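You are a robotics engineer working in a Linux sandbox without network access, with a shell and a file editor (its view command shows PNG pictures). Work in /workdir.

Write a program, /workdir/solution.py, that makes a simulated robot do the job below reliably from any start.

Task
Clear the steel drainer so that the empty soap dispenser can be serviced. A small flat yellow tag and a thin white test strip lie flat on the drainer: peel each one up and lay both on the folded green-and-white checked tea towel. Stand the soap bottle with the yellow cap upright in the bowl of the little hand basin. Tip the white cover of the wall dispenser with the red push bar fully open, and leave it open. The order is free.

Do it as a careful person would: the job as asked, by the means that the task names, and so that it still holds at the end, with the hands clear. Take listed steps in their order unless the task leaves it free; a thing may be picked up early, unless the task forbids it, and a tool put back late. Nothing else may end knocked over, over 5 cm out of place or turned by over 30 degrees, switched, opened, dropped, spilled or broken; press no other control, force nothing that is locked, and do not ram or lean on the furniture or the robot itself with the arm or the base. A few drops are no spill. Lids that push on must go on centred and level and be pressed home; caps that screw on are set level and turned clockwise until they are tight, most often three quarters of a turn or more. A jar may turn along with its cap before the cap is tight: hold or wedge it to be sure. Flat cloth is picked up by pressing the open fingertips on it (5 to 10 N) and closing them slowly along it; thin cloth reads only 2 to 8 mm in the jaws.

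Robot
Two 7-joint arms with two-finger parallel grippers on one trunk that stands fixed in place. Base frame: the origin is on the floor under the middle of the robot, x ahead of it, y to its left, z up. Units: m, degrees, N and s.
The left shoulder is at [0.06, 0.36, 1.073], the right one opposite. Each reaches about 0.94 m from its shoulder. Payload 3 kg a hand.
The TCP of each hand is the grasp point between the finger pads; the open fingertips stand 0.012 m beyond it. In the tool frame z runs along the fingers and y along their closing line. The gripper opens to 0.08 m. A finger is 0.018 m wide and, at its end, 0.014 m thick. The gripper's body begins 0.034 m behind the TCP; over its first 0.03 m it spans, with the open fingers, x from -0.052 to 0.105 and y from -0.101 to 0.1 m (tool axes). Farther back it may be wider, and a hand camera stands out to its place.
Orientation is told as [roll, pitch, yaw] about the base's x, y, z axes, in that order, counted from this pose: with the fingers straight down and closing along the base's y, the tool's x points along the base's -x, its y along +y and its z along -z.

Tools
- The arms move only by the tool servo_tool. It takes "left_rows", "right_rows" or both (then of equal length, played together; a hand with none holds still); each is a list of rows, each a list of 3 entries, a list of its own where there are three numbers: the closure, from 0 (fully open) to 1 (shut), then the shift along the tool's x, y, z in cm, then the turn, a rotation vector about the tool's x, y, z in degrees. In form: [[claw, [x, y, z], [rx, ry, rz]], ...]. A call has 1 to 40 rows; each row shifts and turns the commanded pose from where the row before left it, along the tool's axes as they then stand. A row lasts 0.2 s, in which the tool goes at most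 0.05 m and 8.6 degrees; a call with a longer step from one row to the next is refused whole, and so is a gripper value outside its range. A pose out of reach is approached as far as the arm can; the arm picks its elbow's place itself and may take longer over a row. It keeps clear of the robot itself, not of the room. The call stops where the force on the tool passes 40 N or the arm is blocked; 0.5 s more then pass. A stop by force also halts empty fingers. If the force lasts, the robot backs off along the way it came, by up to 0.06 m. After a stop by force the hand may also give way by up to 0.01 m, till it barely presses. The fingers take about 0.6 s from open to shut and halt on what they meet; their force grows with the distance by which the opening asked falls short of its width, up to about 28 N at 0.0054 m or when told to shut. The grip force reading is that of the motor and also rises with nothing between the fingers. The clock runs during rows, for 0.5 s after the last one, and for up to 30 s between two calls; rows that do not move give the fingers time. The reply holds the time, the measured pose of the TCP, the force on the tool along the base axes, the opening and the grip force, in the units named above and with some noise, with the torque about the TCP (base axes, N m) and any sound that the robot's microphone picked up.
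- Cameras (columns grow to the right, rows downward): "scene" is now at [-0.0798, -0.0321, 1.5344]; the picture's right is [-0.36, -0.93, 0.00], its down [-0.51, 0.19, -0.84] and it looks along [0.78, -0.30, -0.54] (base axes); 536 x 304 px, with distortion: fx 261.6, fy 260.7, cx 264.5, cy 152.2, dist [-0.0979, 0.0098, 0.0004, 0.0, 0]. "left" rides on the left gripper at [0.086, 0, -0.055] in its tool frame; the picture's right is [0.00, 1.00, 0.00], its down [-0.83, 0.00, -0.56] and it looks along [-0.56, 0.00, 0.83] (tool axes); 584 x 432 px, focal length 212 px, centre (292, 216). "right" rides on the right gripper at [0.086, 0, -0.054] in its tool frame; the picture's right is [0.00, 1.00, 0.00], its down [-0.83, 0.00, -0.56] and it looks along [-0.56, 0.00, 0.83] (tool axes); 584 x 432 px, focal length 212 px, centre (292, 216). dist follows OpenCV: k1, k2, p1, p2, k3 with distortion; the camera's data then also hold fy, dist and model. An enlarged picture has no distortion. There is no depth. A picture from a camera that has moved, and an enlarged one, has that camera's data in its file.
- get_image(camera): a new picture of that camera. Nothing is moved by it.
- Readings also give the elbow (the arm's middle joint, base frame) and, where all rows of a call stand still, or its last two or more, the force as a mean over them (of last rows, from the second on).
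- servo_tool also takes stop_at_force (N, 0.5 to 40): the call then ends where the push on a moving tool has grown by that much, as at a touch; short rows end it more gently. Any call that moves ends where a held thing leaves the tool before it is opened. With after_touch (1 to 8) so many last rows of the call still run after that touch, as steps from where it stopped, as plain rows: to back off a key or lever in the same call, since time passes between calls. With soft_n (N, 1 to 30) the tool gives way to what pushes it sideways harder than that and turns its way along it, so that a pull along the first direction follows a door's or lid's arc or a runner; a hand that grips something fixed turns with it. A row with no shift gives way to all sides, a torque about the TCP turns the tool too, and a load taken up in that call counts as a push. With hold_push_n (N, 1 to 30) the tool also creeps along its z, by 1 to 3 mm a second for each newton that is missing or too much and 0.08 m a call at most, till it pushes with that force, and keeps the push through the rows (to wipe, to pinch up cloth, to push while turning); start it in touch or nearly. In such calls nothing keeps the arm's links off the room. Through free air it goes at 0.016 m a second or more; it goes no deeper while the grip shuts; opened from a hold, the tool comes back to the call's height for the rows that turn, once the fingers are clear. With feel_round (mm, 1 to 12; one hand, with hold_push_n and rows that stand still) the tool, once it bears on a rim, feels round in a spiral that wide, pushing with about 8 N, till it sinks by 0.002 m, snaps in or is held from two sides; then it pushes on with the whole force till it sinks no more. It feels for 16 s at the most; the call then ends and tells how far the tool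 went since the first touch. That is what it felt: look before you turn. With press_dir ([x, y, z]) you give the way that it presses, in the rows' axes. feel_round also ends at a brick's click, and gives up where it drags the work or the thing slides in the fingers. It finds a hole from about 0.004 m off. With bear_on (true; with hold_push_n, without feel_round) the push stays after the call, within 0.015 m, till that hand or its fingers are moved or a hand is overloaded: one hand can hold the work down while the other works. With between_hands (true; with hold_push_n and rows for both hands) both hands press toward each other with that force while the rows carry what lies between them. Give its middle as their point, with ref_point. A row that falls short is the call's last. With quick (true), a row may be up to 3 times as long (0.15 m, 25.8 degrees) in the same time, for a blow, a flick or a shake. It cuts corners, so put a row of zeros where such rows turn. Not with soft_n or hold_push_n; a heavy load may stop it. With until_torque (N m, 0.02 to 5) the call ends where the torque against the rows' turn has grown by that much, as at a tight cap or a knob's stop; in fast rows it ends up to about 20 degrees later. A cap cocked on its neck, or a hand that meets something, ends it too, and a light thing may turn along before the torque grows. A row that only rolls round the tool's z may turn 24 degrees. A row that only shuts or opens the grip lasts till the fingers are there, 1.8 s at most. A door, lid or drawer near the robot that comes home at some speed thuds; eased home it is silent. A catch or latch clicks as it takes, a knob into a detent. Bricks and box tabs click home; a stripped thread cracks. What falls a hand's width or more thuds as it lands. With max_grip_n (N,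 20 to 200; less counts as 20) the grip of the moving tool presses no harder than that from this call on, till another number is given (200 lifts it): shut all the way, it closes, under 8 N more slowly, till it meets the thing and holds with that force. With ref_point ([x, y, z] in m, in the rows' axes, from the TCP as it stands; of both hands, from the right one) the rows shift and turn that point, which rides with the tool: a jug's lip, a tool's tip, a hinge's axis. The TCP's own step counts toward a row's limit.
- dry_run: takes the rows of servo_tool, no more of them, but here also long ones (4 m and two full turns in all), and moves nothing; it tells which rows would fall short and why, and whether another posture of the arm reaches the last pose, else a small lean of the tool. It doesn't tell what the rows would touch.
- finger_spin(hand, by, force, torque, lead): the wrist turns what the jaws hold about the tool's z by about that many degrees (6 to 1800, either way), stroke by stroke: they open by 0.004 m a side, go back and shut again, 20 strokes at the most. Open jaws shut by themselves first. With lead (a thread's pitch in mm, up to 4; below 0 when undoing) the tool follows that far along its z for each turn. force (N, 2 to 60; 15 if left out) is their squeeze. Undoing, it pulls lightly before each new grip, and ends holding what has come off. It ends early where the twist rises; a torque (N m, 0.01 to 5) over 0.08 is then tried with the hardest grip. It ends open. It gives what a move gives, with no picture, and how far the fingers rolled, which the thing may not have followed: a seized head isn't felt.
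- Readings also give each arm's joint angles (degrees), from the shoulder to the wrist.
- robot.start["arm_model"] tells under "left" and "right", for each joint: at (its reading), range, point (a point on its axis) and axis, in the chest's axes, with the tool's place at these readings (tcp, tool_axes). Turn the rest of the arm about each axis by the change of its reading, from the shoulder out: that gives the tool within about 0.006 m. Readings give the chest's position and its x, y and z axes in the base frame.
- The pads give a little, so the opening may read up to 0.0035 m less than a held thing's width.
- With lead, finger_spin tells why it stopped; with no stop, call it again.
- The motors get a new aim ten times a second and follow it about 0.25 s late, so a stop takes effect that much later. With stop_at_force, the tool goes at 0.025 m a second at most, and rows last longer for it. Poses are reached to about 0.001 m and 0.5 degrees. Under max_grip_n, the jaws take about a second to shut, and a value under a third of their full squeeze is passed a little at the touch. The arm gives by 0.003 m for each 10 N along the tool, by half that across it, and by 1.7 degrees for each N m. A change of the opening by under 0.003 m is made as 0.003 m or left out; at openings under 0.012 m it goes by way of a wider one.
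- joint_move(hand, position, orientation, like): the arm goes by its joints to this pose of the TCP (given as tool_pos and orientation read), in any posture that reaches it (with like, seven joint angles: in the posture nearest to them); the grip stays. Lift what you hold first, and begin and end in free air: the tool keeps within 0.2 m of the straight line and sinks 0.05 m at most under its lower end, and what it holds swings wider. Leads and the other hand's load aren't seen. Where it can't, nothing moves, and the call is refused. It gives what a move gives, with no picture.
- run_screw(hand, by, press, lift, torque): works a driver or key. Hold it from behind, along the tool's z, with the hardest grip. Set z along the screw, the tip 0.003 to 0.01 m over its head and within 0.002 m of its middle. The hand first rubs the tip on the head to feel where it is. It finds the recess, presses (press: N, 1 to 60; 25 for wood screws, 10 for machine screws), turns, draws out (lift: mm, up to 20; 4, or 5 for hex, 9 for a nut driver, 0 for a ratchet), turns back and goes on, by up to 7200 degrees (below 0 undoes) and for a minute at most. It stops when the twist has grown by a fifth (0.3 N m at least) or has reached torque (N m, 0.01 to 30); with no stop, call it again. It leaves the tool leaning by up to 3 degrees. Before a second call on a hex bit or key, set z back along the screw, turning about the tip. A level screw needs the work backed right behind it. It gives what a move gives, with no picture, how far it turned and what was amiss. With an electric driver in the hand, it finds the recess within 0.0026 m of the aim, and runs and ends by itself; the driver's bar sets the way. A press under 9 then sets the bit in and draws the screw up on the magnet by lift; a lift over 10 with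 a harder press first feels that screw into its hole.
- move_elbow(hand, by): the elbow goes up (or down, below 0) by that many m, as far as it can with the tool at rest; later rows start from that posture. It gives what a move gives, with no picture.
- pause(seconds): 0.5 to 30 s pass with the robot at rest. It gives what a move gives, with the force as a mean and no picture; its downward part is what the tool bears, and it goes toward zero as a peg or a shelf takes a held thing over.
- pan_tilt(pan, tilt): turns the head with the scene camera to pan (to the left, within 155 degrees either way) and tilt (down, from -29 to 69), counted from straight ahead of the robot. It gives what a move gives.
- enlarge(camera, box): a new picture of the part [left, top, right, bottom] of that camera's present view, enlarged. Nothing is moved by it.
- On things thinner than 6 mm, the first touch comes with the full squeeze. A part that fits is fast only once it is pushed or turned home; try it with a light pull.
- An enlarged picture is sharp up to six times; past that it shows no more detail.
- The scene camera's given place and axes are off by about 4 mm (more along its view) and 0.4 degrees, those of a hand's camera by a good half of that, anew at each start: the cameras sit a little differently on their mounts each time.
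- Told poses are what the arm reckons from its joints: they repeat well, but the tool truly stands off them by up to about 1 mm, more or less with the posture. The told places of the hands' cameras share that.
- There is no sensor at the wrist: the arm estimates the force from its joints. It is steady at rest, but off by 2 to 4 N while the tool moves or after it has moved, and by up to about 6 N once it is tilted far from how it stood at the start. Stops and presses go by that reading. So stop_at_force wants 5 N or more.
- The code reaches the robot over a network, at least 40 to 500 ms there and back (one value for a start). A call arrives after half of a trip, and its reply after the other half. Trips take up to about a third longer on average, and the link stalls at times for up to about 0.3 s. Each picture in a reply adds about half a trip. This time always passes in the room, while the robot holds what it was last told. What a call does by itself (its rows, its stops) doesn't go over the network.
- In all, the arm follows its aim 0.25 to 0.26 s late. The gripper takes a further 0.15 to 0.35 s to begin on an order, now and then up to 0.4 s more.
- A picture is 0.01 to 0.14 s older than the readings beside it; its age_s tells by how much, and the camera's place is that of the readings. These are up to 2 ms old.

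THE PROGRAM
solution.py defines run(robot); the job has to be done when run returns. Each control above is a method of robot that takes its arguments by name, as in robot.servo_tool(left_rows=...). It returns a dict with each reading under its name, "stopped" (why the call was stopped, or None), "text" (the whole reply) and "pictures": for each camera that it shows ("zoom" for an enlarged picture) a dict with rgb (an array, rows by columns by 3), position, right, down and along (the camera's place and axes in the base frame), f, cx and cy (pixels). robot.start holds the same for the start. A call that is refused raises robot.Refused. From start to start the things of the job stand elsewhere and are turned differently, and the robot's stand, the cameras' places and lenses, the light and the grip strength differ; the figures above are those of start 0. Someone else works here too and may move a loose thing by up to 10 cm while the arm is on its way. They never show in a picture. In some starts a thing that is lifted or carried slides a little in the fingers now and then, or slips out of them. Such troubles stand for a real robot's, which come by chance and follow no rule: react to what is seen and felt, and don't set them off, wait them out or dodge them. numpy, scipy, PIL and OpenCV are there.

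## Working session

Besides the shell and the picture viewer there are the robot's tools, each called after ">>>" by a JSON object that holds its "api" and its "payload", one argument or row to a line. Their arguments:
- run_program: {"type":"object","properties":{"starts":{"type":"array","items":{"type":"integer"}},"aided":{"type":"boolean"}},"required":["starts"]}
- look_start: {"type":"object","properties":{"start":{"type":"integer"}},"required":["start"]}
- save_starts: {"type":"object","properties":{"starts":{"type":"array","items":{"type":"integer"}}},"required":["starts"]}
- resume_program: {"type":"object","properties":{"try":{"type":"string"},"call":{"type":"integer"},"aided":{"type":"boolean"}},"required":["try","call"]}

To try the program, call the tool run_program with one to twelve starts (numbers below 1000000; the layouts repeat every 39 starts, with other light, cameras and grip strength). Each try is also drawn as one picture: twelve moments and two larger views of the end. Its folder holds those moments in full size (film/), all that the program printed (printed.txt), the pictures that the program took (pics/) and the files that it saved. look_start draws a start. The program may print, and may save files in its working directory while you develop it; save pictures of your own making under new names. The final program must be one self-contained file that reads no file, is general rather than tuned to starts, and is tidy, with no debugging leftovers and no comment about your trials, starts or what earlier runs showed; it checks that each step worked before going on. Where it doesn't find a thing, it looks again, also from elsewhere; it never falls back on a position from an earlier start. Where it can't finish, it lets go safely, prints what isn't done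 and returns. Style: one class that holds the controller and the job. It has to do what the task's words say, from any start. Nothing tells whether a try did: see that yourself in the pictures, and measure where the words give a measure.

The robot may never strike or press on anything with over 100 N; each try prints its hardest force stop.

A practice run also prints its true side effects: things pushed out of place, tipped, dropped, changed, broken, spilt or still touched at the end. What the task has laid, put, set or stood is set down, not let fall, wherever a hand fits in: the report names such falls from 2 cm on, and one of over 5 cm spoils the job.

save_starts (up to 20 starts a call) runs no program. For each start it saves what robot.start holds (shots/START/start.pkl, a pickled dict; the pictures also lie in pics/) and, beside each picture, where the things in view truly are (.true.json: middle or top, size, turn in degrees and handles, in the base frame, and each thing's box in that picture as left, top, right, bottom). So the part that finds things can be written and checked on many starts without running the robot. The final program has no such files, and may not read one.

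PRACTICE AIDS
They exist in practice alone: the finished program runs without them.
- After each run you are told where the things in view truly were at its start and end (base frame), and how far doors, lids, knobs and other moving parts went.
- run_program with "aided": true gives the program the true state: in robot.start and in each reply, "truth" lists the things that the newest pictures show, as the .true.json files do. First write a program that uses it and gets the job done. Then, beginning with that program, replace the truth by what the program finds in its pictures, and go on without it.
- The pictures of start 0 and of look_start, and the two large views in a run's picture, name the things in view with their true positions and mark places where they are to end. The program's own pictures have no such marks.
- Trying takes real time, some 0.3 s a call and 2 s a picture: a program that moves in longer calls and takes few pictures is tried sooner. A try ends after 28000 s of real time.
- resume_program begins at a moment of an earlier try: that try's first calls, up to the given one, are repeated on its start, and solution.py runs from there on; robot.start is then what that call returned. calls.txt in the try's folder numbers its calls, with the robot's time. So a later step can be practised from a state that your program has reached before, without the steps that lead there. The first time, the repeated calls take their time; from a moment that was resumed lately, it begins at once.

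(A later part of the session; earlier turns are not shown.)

View /workdir/view/a.png

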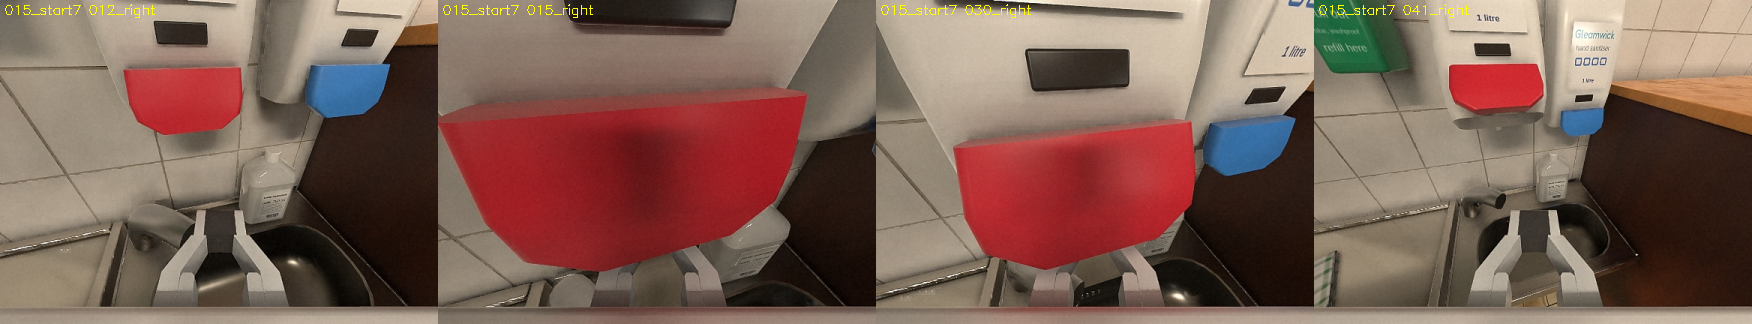

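```bash
cd /workdir; cat dev/p1_head.py; cat dev/p2_motion.py
```

```text
"""Clears the drainer, stands the soap bottle in the hand basin and opens the soap dispenser.

All places are in a room frame that is fitted to the pictures: its origin is on the floor under
the hinge of the soap dispenser, x points into the wall, y to the left along it and z up.
"""
import cv2
import numpy as np
from scipy.spatial.transform import Rotation

HANDS = ("left", "right")
UP = np.array([0.0, 0.0, 1.0])
FINGERS_DOWN = np.diag([-1.0, 1.0, -1.0])

# ---- the arm (the left one is the mirror image of the right one)
SHOULDER = np.array([0.06, -0.36, 1.073])
UPPER_ARM = np.array([0.0825, 0.0, 0.316])
FOREARM = np.array([-0.0825, 0.0, 0.384])
WRIST_TO_TCP = np.array([-0.088, 0.0, 0.207])
Q_MIN = np.radians([-164, -99, -164, 6, -164, -33, -209])
Q_MAX = np.radians([164, 99, 164, 174, 164, 179, 119])
TIP = 0.012                 # the fingertips stand this far beyond the TCP
FINGER_HALF_WIDTH = 0.009
FULL_GAP = 0.08
# balls that cover the arm: link, x, y, z in the link's frame, radius; the fingers come last
BALLS = np.array([
    (1, 0, 0.06, 0, 0.075), (1, 0, -0.06, 0, 0.075), (1, 0, 0, 0.12, 0.062), (1, 0, 0, 0.18, 0.06),
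    (2, 0, 0, 0.23, 0.062), (2, 0.04, 0.03, 0.28, 0.06),
    (3, 0, 0.055, 0, 0.065), (3, 0, -0.055, 0, 0.065), (3, -0.045, -0.03, 0.05, 0.06),
    (3, -0.0825, 0, 0.1, 0.06), (4, 0, 0, -0.22, 0.06), (4, 0, 0.04, -0.175, 0.055),
    (4, 0, 0.075, -0.13, 0.04), (4, 0, 0.085, -0.085, 0.04), (4, 0, 0.085, -0.045, 0.04),
    (4, 0, 0.07, 0, 0.06), (5, 0, 0, 0, 0.055), (5, -0.045, 0, 0, 0.055),
    (5, -0.088, 0, -0.025, 0.055), (5, -0.088, 0, 0.02, 0.052), (6, 0, 0, -0.13, 0.05),
    *[(6, 0, y, -0.122, 0.03) for y in (-0.05, 0.05)],
    *[(6, 0, y, -0.105, 0.025) for y in (-0.08, 0.08)],
    *[(6, 0, y, -0.086, 0.03) for y in (-0.075, -0.038, 0, 0.038, 0.075)],
    *[(6, 0, y, -0.055, 0.023) for y in (-0.082, -0.055, -0.027, 0, 0.027, 0.055, 0.082)],
    (6, -0.036, 0, -0.085, 0.024), (6, 0.05, 0, -0.085, 0.012), (6, 0.086, 0, -0.058, 0.024),
    *[(6, 0, y, -0.008, 0.022) for y in (-0.045, 0, 0.045)]])
FINGER_BALLS = 3
UPPER_ARM_BALLS = 6
FIRST_WRIST_BALL = 15
# balls that cover the head and its mast, in the base frame
MAST = np.array([(-0.12, 0, z, 0.04) for z in np.arange(0.8, 1.5, 0.07)] + [(-0.11, 0, 1.55, 0.12)])

# ---- the fixed furniture, as boxes: x from, x to, y from, y to, z from, z to
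DRAINER_Z = 0.912
FURNITURE = {
    "wall": (0.012, 0.5, -2, 3, 0, 3),
    "sink unit": (-0.69, 0.1, 0.158, 2.5, 0, DRAINER_Z),
    "front rim": (-0.69, -0.673, 0.158, 2.5, 0.8, 0.924),
    "side rim": (-0.69, 0.1, 0.158, 0.178, 0.8, 0.924),
    "sink tap": (-0.3, 0.1, 1.1, 1.35, 0.9, 1.3),
    "basin": (-0.295, 0.1, -0.275, 0.148, 0.5, 0.914),
    "basin tap": (-0.1, 0.1, 0.05, 0.135, 0.9, 1.045),
    "spout": (-0.155, -0.07, 0.0, 0.08, 0.99, 1.055),
    "sanitiser bottle": (-0.072, 0.1, -0.195, -0.095, 0.9, 1.07),
    "soap dispenser": (-0.107, 0.1, -0.065, 0.065, 1.152, 1.42),
    "sanitiser dispenser": (-0.107, 0.1, -0.243, -0.113, 1.152, 1.42),
    "plaster box": (-0.09, 0.1, 0.135, 0.23, 1.275, 1.515),
    "wall cupboard": (-0.37, 0.1, 0.235, 2.5, 1.5, 2.5),
    "paper dispenser": (-0.25, 0.1, -0.16, 0.11, 1.6, 2.1),
    "first aid box": (-0.2, 0.1, -1.0, -0.4, 1.55, 2.1),
    "cabinet": (-0.468, 0.1, -1.5, -0.273, 0, 1.243),
    "cabinet handles": (-0.51, -0.4, -1.0, -0.5, 0, 1.14),
}
OPEN_COVER = (-0.275, 0.1, -0.065, 0.065, 1.35, 1.53)
HINGE_Z = 1.398


class Trouble(Exception):
    """A step did not go as planned."""


def unit(v):
    v = np.asarray(v, float)
    return v / np.linalg.norm(v, axis=-1, keepdims=True)


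def turn(axis, angle):
    """Rotation matrices about the x (0), y (1) or z (2) axis."""
    i, j = (axis + 1) % 3, (axis + 2) % 3
    R = np.zeros(np.shape(angle) + (3, 3))
    R[..., axis, axis] = 1
    R[..., i, i] = R[..., j, j] = np.cos(angle)
    R[..., j, i] = np.sin(angle)
    R[..., i, j] = -R[..., j, i]
    return R


def heading(angle):
    return np.array([np.cos(angle), np.sin(angle), 0.0])


def wrap(angle, period=2 * np.pi):
    return (angle + period / 2) % period - period / 2


def downward(yaw, lean=0.0):
    """Tool axes with level closing line; the fingers lean towards yaw, away from the camera."""
    return turn(2, yaw) @ turn(1, -lean) @ FINGERS_DOWN


def between(start, end, count):
    """So many poses from start (left out) to end, on the straight way."""
    (p0, R0), (p1, R1) = start, end
    share = np.arange(1, count + 1)[:, None] / count
    swing = Rotation.from_matrix(R0.T @ R1).as_rotvec()
    return p0 + share * (p1 - p0), R0 @ Rotation.from_rotvec(share * swing).as_matrix()


def steps(start, end, length, angle):
    """The number of steps of at most this length and angle from one pose to another."""
    swing = np.arccos(np.clip((np.trace(start[1].T @ end[1]) - 1) / 2, -1, 1))
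    return max(1, int(np.ceil(max(np.linalg.norm(end[0] - start[0]) / length, swing / angle))))


class Job:
    def __init__(self, robot):
        self.robot = robot
        self.state = robot.start
        self.random = np.random.default_rng(0)
        self.gap = {hand: FULL_GAP for hand in HANDS}
        self.boxes = dict(FURNITURE)
        self.origin, self.axes = np.zeros(3), np.eye(3)     # the room frame in the base frame

    # ------------------------------------------------------------------ readings

    def call(self, control, **arguments):
        reply = getattr(self.robot, control)(**arguments)
        if "left_tool_pos" in reply:
            self.state = reply
        return reply

    def in_room(self, point):
        return (np.asarray(point) - self.origin) @ self.axes

    def joints(self, hand):
        return np.radians(self.state[hand + "_joint angles"])

    def pose(self, hand):
        R = Rotation.from_euler("xyz", self.state[hand + "_orientation"], degrees=True).as_matrix()
        return self.in_room(self.state[hand + "_tool_pos"]), self.axes.T @ R @ FINGERS_DOWN

    def opening(self, hand):
        return self.state[hand + "_finger_gap"]

    # ------------------------------------------------------------------ kinematics

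    @staticmethod
    def side(hand):
        return -1 if hand == "left" else 1

    def shoulder(self, hand):
        return self.in_room(SHOULDER * [1, self.side(hand), 1])

    def links(self, hand, q):
        """Origins and axes of the seven links; the last one's are the tool's."""
        R, axes = self.axes.T, []
        for i in range(7):
            R = R @ (turn(1, q[..., i]) if i % 2 else turn(2, self.side(hand) * q[..., i]))
            axes.append(R)
        shoulder = np.broadcast_to(self.shoulder(hand), R.shape[:-1])
        elbow = shoulder + axes[2] @ UPPER_ARM
        wrist = elbow + axes[3] @ FOREARM
        tcp = wrist + axes[5] @ WRIST_TO_TCP
        return np.stack([shoulder] * 3 + [elbow, wrist, wrist, tcp], -2), np.stack(axes, -3)

    def postures(self, hand, pose, count=40):
        """Up to so many sets of joint angles that put the tool at this pose."""
        side = self.side(hand)
        q7 = np.arange(Q_MIN[6], Q_MAX[6], np.radians(1.5))
        R6 = pose[1] @ turn(2, -side * q7)
        reach = pose[0] - R6 @ WRIST_TO_TCP - self.shoulder(hand)
        a, b = np.linalg.norm(UPPER_ARM), np.linalg.norm(FOREARM)
        straight = np.arctan2(UPPER_ARM[0], UPPER_ARM[2]) - np.arctan2(FOREARM[0], FOREARM[2])
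        with np.errstate(invalid="ignore"):
            q4 = straight + np.arccos(((reach ** 2).sum(-1) - a * a - b * b) / (2 * a * b))
            from4, from6 = turn(1, -q4) @ UPPER_ARM + FOREARM, np.einsum("nij,ni->nj", R6, reach)
            twist = np.arcsin(-from6[:, 1] / from4[:, 0])
        found = []
        for q5 in (twist, wrap(np.pi - twist)):
            q6 = np.arctan2(from4[:, 0] * np.cos(q5), from4[:, 2]) - np.arctan2(from6[:, 0], from6[:, 2])
            q6 = wrap(q6 - np.pi / 2) + np.pi / 2
            R3 = self.axes @ R6 @ turn(1, -q6) @ turn(2, -q5) @ turn(1, -q4)
            for s in (1, -1):
                q1 = np.arctan2(s * R3[:, 1, 2], s * R3[:, 0, 2])
                q2 = s * np.arccos(np.clip(R3[:, 2, 2], -1, 1))
                q3 = np.arctan2(s * R3[:, 2, 1], -s * R3[:, 2, 0])
                found.append(np.stack([side * q1, q2, side * q3, q4, side * q5, q6, q7], -1))
        q = np.concatenate(found)
        q = q[self.play(q) > np.radians(8)]
        if len(q) > count:
            along = np.cumsum(np.minimum(np.linalg.norm(np.diff(q, axis=0, prepend=q[:1]), axis=1), 0.5))
            q = q[np.unique(np.searchsorted(along, np.linspace(0, along[-1], count)))]
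        return q

    @staticmethod
    def play(q):
        """How far the joints are from their ends, and the elbow from being straight."""
        ends = np.minimum(q - Q_MIN, Q_MAX - q).min(-1)
        return np.minimum(ends, q[..., 3] - np.radians(34))

    def follow(self, hand, q, p, R):
        """The joint angles that the servo goes to from q for a nearby pose, and by what it misses."""
        for _ in range(3):
            origins, axes = self.links(hand, q)
            spin = np.stack([axes[:, i, :, 1] if i % 2 else self.side(hand) * axes[:, i, :, 2]
                             for i in range(7)], 1)
            J = np.concatenate([np.cross(spin, origins[:, 6:] - origins), 0.3 * spin], -1)
            miss = np.concatenate([p - origins[:, 6], 0.15 * np.cross(axes[:, 6], R, axis=1).sum(-1)], -1)
            soft = np.radians(25)
            relief = 0.15 * (np.maximum(Q_MIN + soft - q, 0) - np.maximum(q - Q_MAX + soft, 0))
            rest = miss - np.einsum("nji,nj->ni", J, relief)
            gain = np.linalg.solve(J.transpose(0, 2, 1) @ J + 2e-5 * np.eye(6), rest[..., None])
            q = q + np.clip(relief + (J @ gain)[..., 0], -0.3, 0.3)
        return q, np.linalg.norm(miss, axis=-1)

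    def balls(self, hand, q):
        origins, axes = self.links(hand, q)
        link = BALLS[:, 0].astype(int)
        offsets = BALLS[:, 1:4] * [1, self.side(hand), 1]
        return origins[..., link, :] + (axes[..., link, :, :] @ offsets[..., None])[..., 0]

    def clearance(self, hand, q, fingers=True, ignore=()):
        """The least distance of the arm from the furniture and the rest of the robot."""
        count = len(BALLS) - (0 if fingers else FINGER_BALLS)
        centres, radii = self.balls(hand, q)[:, :count].astype(np.float32), BALLS[:count, 4]
        least = np.full(len(q), np.inf)
        for name, box in self.boxes.items():
            if name not in ignore:
                low, high = np.float32(box[0::2]), np.float32(box[1::2])
                out = centres - np.clip(centres, low, high)
                least = np.minimum(least, (np.sqrt(np.einsum("nbi,nbi->nb", out, out)) - radii).min(-1))

        def apart(points, sizes, others, other_sizes):
            squares = ((points ** 2).sum(-1)[..., None] + (others ** 2).sum(-1)[..., None, :]
                       - 2 * points @ np.swapaxes(others, -1, -2))
            return (np.sqrt(np.abs(squares)) - sizes[:, None] - other_sizes).min((-1, -2))

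        other = HANDS[hand == "left"]
        body = np.vstack([self.balls(other, self.joints(other)), self.in_room(MAST[:, :3]),
                          self.shoulder(other) - 0.17 * UP])
        body_radii = np.concatenate([BALLS[:, 4], MAST[:, 3], [0.08]])
        own = np.concatenate([centres[:, :UPPER_ARM_BALLS], centres[:, :2].mean(1, keepdims=True) - 0.15 * UP], 1)
        own_radii = np.append(radii[:UPPER_ARM_BALLS], 0.075)
        wrist = slice(FIRST_WRIST_BALL, None)
        return np.minimum.reduce([least, apart(centres, radii, body, body_radii) - 0.03,
                                  apart(centres[:, wrist], radii[wrist], own, own_radii)])

    # ------------------------------------------------------------------ planning

    def rehearse(self, hand, q, ways, ignore=()):
        """Least clearance and joint play of the arm along ways (lists of poses), one from each q."""
        distinct = {id(way): way for way in ways}
        index = np.array([list(distinct).index(id(way)) for way in ways])
        room, play = self.clearance(hand, q, False, ignore), self.play(q)
        q = q.copy()
        for leg in range(1, len(ways[0])):
            count = max(steps(way[leg - 1], way[leg], 0.035, 0.2) for way in distinct.values())
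            poses = [between(way[leg - 1], way[leg], count) for way in distinct.values()]
            p, R = (np.array([pose[k] for pose in poses]) for k in (0, 1))
            for i in range(count):
                alive = np.flatnonzero((room > 0) & (play > 0))
                if not len(alive):
                    return room, play
                q[alive], miss = self.follow(hand, q[alive], p[index[alive], i], R[index[alive], i])
                room[alive] = np.minimum(room[alive], self.clearance(hand, q[alive], False, ignore))
                play[alive] = np.minimum(play[alive], np.where(miss < 0.001, self.play(q[alive]), -1))
        return room, play

    def choose(self, options, ignore=(), count=16):
        """The best of the options (dicts with hand, way and cost) and the posture to begin it in."""
        best, best_cost = None, np.inf
        options = sorted(options, key=lambda option: option["cost"])
        options = [option for option in options if self.within_reach(option["hand"], option["way"])]
        for first in range(0, len(options), 24):
            if options[first]["cost"] > best_cost - 0.15:
                break
            for hand in HANDS:
                pairs = [(option, q) for option in options[first:first + 24] if option["hand"] == hand
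                         for q in self.postures(hand, option["way"][0], count)]
                if not pairs:
                    continue
                q = np.array([pair[1] for pair in pairs])
                room, play = self.rehearse(hand, q, [pair[0]["way"] for pair in pairs], ignore)
                cost = (np.array([pair[0]["cost"] for pair in pairs])
                        + 4 * np.clip(1 - room / 0.03, 0, 1) ** 2 + 0.5 * np.clip(1 - room / 0.08, 0, 1)
                        + 3 * np.clip(1 - play / np.radians(24), 0, 1) ** 2
                        + 0.08 * np.linalg.norm(q - self.joints(hand), axis=1))
                cost[(room < 0.004) | (play < np.radians(5))] = np.inf
                k = np.argmin(cost)
                if cost[k] < best_cost:
                    best, best_cost = dict(pairs[k][0], q=q[k], room=room[k], play=play[k]), cost[k]
        return best

    def within_reach(self, hand, way):
        for p, R in way:
            flange = p - WRIST_TO_TCP[2] * R[:, 2] - self.shoulder(hand)
            along = flange @ R[:, 2]
            across = np.sqrt(max(flange @ flange - along ** 2, 0)) + WRIST_TO_TCP[0]
            if np.hypot(along, across) > 0.716:
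                return False
        return True

    def route(self, hand, goal):
        """Postures that lead clear of everything from the present one to the goal."""
        start = self.joints(hand)
        ends = np.array([start, goal])
        end_room = self.clearance(hand, ends)

        def free(a, b):
            q = a + np.linspace(0, 1, 2 + int(np.abs(b - a).max() / 0.04))[:, None] * (b - a)
            near = end_room - 0.003 + 0.08 * np.linalg.norm(q[:, None] - ends, axis=-1)
            return (self.clearance(hand, q) >= np.minimum(near.min(-1), 0.045)).all()

        def trace(tree, k):
            return [] if k is None else trace(tree, tree[k][1]) + [tree[k][0]]

        def extend(tree, target):
            k = int(np.argmin([np.linalg.norm(node[0] - target) for node in tree]))
            while True:
                distance = np.linalg.norm(target - tree[k][0])
                q = tree[k][0] + (target - tree[k][0]) * min(1, 0.6 / max(distance, 1e-9))
                if not free(tree[k][0], q):
                    return k, False
                tree.append((q, k))
                k = len(tree) - 1
                if distance <= 0.6:
                    return k, True

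        trees, path = ([(start, None)], [(goal, None)]), [start, goal] if free(start, goal) else None
        for attempt in range(1500):
            if path:
                break
            grown, other = trees[attempt % 2], trees[1 - attempt % 2]
            target = start + self.random.random() * (goal - start) + self.random.normal(0, 0.3 + attempt / 300, 7)
            k, _ = extend(grown, np.clip(target, Q_MIN + [0.3, 0.3, 0.3, 0.7, 0.3, 0.3, 0.3], Q_MAX - 0.3))
            m, joined = extend(other, grown[k][0])
            if joined:
                path = trace(grown, k) + trace(other, m)[-2::-1]
                path = path[::-1] if attempt % 2 else path
        if not path:
            raise Trouble(f"no free way for the {hand} arm")
        short, i = [start], 0
        while i < len(path) - 1:
            i = next((j for j in range(len(path) - 1, i + 1, -1) if free(path[i], path[j])), i + 1)
            short.append(path[i])
        return short

    # ------------------------------------------------------------------ moving

    def travel(self, hand, goal):
        """Goes by the joints to a posture, in legs so short that the arm keeps to the planned way."""
        for longest in np.radians([32, 24, 16, 16]):
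            path = self.route(hand, goal)
            stops = [a + (b - a) * share for a, b in zip(path, path[1:])
                     for share in np.linspace(0, 1, 1 + int(np.ceil(np.abs(b - a).max() / longest)))[1:]]
            if all(self.leg(hand, q) for q in stops):
                return
        raise Trouble(f"the {hand} arm does not reach the planned posture")

    def leg(self, hand, q):
        origins, axes = self.links(hand, q)
        angles = Rotation.from_matrix(self.axes @ axes[6] @ FINGERS_DOWN).as_euler("xyz", degrees=True)
        try:
            reply = self.call("joint_move", hand=hand, position=(self.origin + self.axes @ origins[6]).tolist(),
                              orientation=angles.tolist(), like=np.degrees(q).tolist())
        except self.robot.Refused:
            return False
        if reply["stopped"]:
            raise Trouble(f"the {hand} arm was stopped: {reply['stopped']}")
        return np.linalg.norm(self.links(hand, self.joints(hand))[0] - origins, axis=1).max() < 0.035

    def servo(self, hand, way, length=0.03, angle=0.1, **options):
        """Moves the tool through the poses in straight lines; tells why it was stopped, if it was."""
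        claw = float(np.clip(1 - self.gap[hand] / FULL_GAP, 0, 1))
        rows, last = [], self.pose(hand)
        for pose in way:
            for p, R in zip(*between(last, pose, steps(last, pose, length, angle))):
                swing = Rotation.from_matrix(last[1].T @ R).as_rotvec(degrees=True)
                rows.append([claw, (100 * (p - last[0]) @ last[1]).tolist(), swing.tolist()])
                last = p, R
        for first in range(0, len(rows), 40):
            stopped = self.call("servo_tool", **{hand + "_rows": rows[first:first + 40]}, **options)["stopped"]
            if stopped:
                return stopped
        return None

    def glide(self, hand, way, length=0.03, angle=0.1):
        """Moves the tool through free air and checks that it got there."""
        stopped = self.servo(hand, way, length, angle)
        if stopped or steps(self.pose(hand), way[-1], 0.006, 0.06) > 1:
            raise Trouble(f"the {hand} hand fell short ({stopped or 'out of reach'})")

    def set_gap(self, hand, gap, **options):
        self.gap[hand] = gap
        claw = float(np.clip(1 - gap / FULL_GAP, 0, 1))
        self.call("servo_tool", **{hand + "_rows": [[claw, [0, 0, 0], [0, 0, 0]]] * 2}, **options)
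```

```bash
cd /workdir; cat dev/devtools.py; echo ------; cat dev/truth.py; echo ------; cat dev/geo.py; echo -----; sed -n '/^def run/,$p' solution.py; ls runs | tail -5
```

```text
import time, pickle
np.set_printoptions(precision=4, suppress=True, linewidth=200)
class Dev(Job):
    def __init__(self, robot):
        super().__init__(robot); self.th={}; self.note(robot.start); self.log=[]
    def note(self,d):
        for t in d.get('truth') or []: self.th[t['name']]=t
    def call(self,control,**a):
        q0={h:self.state[h+'_joint angles'] for h in HANDS}
        d=super().call(control,**a); self.note(d)
        h=a.get('hand') or ('left' if 'left_rows' in a else 'right' if 'right_rows' in a else None)
        if h and control!='dry_run':
            ex=[l for l in d['text'].split('\n') if not l.startswith(('left_','right_','t:','chest','head','right joints allow','left joints allow'))]
            ex=[e[:60]+'..' if 'changed by as much' in e else e for e in ex]
            dq=''
            if 'like' in a: dq=' dq %.0f'%np.abs(np.array(a['like'])-d[h+'_joint angles']).max()
            print('  t%.1f'%d['t'],control[:5],h[0],self.pose(h)[0],'q',np.round(d[h+'_joint angles']).astype(int).tolist(),'F',np.round(np.array(d[h+'_force'])@self.axes,1),'g',d[h+'_finger_gap'],d[h+'_finger_force'],'clr %.3f'%self.clearance(h,self.joints(h)[None],False)[0]+dq,*ex)
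        return d
    def true_room(self):
        c=self.th['hand soap dispenser cover']; a=unit(c['axis'])
        self.axes=np.array([[a[1],-a[0],0],a,[0,0,1]]).T; self.origin=np.array(c['pivot'])*[1,1,0]
    def thing(self,n):
        t=[v for k,v in self.th.items() if n in k][0]
        return self.in_room(t['centre']),np.radians(t.get('yaw',0))-np.arctan2(self.axes[1,0],self.axes[0,0]),t
    def show(self,n):
        p,y,t=self.thing(n); print('     TRUE',n,p,'yaw %.0f'%np.degrees(y),'tilt',t.get('tilt'),'now',t.get('now'),t.get('foot_top_z'))
    def img(self,c): return self.call('get_image',camera=c)['pictures'][c]
------
import json,pickle,numpy as np
def truth(s):
    th={}
    for c in ['scene','right','left']:
        for t in json.load(open(f'/workdir/shots/{s}/pics/000_{c}.true.json'))['things']:
            th[t['name']]=t
    return th
def start(s): return pickle.load(open(f'/workdir/shots/{s}/start.pkl','rb'))
def room(th):
    c=th['hand soap dispenser cover']
    a=np.array(c['axis'],float); a/=np.linalg.norm(a)
    n=np.array([a[1],-a[0],0])
    R=np.array([n,a,[0,0,1]]).T
    o=np.array(c['pivot']); o[2]=0
    return R,o
if __name__=='__main__':
    for s in range(39):
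        th=truth(s); R,o=room(th)
        f=lambda p:np.round(R.T@(np.array(p)-o),3)[:2]
        yaw=np.degrees(np.arctan2(R[1,0],R[0,0]))
        print(s,'yaw %.0f'%yaw,'robot',f([0,0,0]),*[f"{n.split()[-1]}{f(th[n]['centre'])}{(th[n]['yaw']-yaw+180)%360-180:.0f}" for n in ['plastic code tag','sanitiser test stick','folded tea towel','hand soap refill']])
    print(json.dumps(truth(11)))
------
import json,pickle,numpy as np,cv2,glob
from truth import *
def project(c,P):
    d=np.asarray(P,float)-c['position']
    z=d@c['along']; x=d@c['right']/z; y=d@c['down']/z
    r2=x*x+y*y
    if 'dist' in c:
        k1,k2,p1,p2,k3=c['dist']; k=1+k1*r2+k2*r2**2+k3*r2**3
        x,y=x*k+2*p1*x*y+p2*(r2+2*x*x), y*k+p1*(r2+2*y*y)+2*p2*x*y
    uv=np.stack([c['f']*x+c['cx'],c.get('fy',c['f'])*y+c['cy']],-1)
    uv[(z<0.02)|(r2>4)]=-1e4
    return uv
def ray(c,uv):
    uv=np.asarray(uv,float).reshape(-1,1,2)
    K=np.array([[c['f'],0,c['cx']],[0,c.get('fy',c['f']),c['cy']],[0,0,1]])
    n=cv2.undistortPoints(uv,K,np.array(c.get('dist',np.zeros(5)),float)).reshape(-1,2)
    d=n[:,:1]*c['right']+n[:,1:]*c['down']+c['along']
    return d/np.linalg.norm(d,axis=1,keepdims=True)
def toroom(c,R,o):
    c=dict(c); c['position']=R.T@(np.array(c['position'])-o)
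    for k in ['right','down','along']: c[k]=R.T@np.array(c[k])
    return c
def load(path,s=None):
    c=json.load(open(path[:-4]+'.json')); c={k:(np.array(v) if isinstance(v,list) else v) for k,v in c.items()}
    c['rgb']=cv2.imread(path)[:,:,::-1].copy()
    return c if s is None else toroom(c,*room(truth(s)))
def startcams(s):
    R,o=room(truth(s)); return {k:toroom(v,R,o) for k,v in start(s)['pictures'].items()}
def tri(obs):
    A=np.zeros((3,3)); b=np.zeros(3)
    for c,uv in obs:
        d=ray(c,uv)[0]; M=np.eye(3)-np.outer(d,d); A+=M; b+=M@c['position']
    p=np.linalg.solve(A,b)
    return p,[np.round(project(c,p[None])[0]-uv,1).tolist() for c,uv in obs]
def warp(c,G):
    uv=project(c,G.reshape(-1,3)).reshape(G.shape[:2]+(2,)).astype(np.float32)
    im=cv2.remap(c['rgb'],uv[...,0],uv[...,1],cv2.INTER_LINEAR).astype(np.float32)
    h,w=c['rgb'].shape[:2]
    im[(uv[...,0]<0)|(uv[...,1]<0)|(uv[...,0]>w-1)|(uv[...,1]>h-1)]=np.nan
    return im
def ortho(cams,ax,val,ur,vr,res,tick=0.1):
    # ax: fixed axis; picture right = -Y (or +X for ax=1), up = X (ax=2) or Z
    u=np.arange(ur[0],ur[1],res*np.sign(ur[1]-ur[0])); v=np.arange(vr[0],vr[1],res*np.sign(vr[1]-vr[0]))
    U,V=np.meshgrid(u,v); K=np.full_like(U,val)
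    G=np.stack({2:[V,U,K],0:[K,U,V],1:[U,K,V]}[ax],-1)
    st=np.array([warp(c,G).astype(np.float16) for c in cams])
    import warnings; warnings.simplefilter('ignore')
    im=np.concatenate([np.nanmedian(st[:,i:i+50].astype(np.float32),0) for i in range(0,len(v),50)])
    im=np.nan_to_num(im).astype(np.uint8)[:,:,::-1].copy()
    for t in np.arange(np.ceil(min(ur)/tick),max(ur)/tick)*tick:
        x=int(round(abs(t-ur[0])/res)); cv2.line(im,(x,0),(x,8),(0,255,255),1); cv2.putText(im,'%.2f'%t,(x-12,20),0,0.35,(0,255,255),1)
        for s in np.arange(np.ceil(min(vr)/tick),max(vr)/tick)*tick: cv2.circle(im,(x,int(round(abs(s-vr[0])/res))),1,(0,255,0),-1)
    for t in np.arange(np.ceil(min(vr)/tick),max(vr)/tick)*tick:
        y=int(round(abs(t-vr[0])/res)); cv2.line(im,(0,y),(8,y),(0,255,255),1); cv2.putText(im,'%.2f'%t,(10,y+4),0,0.35,(0,255,255),1)
    return im
-----
def run(robot):
    j=Dev(robot); j.true_room()
    def at(th,x=-0.088,z=-0.245):
        a=np.radians(th); return np.array([x*np.cos(a)+z*np.sin(a),0,1.398+z*np.cos(a)-x*np.sin(a)-0.009])
    opts=[]
    for h in HANDS:
        for az in (0,-15,15,-30,30):
            for pitch in (0,10):
                for roll in (180,160,200):
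                    R=downward(np.radians(az),np.radians(90+pitch))@turn(2,np.radians(roll))
                    way=[(np.array([-0.2,0,1.13]),R),(np.array([-0.088,0,1.13]),R)]+[(at(t),R) for t in (0,30,60,85)]
                    opts.append(dict(hand=h,way=way,cost=abs(az)/60+pitch/30+abs(roll-180)/50,tag=(az,pitch,roll)))
    t0=time.time()
    b=j.choose(opts,ignore=['soap dispenser']); print(b['hand'],b['tag'],b['room'],np.degrees(b['play']),np.degrees(b['q']),time.time()-t0)
    h=b['hand']; R=b['way'][0][1]
    j.set_gap(h,0); j.travel(h,b['q'])
    j.img(h)
    j.glide(h,b['way'][1:2],0.02); j.img(h)
    j.servo(h,[(at(0)+[0,0,0.01],R)],0.002,stop_at_force=5)
    for th in [1,2,4,6,10,15,20,30,40]:
        if j.servo(h,[(at(th),R)],0.01): break
        j.img(h); print(th); j.show('soap dispenser cover'); j.show('soap push')
    p=j.pose(h)[0]
    j.servo(h,[(p+[-0.02,0,-0.04],R),(p+[-0.12,0,-0.04],R)],0.01)
    j.call('pause',seconds=3); j.img(h); j.show('soap dispenser cover'); j.show('soap push')
011_start7
012_start5
013_start7
014_start7
015_start7
```

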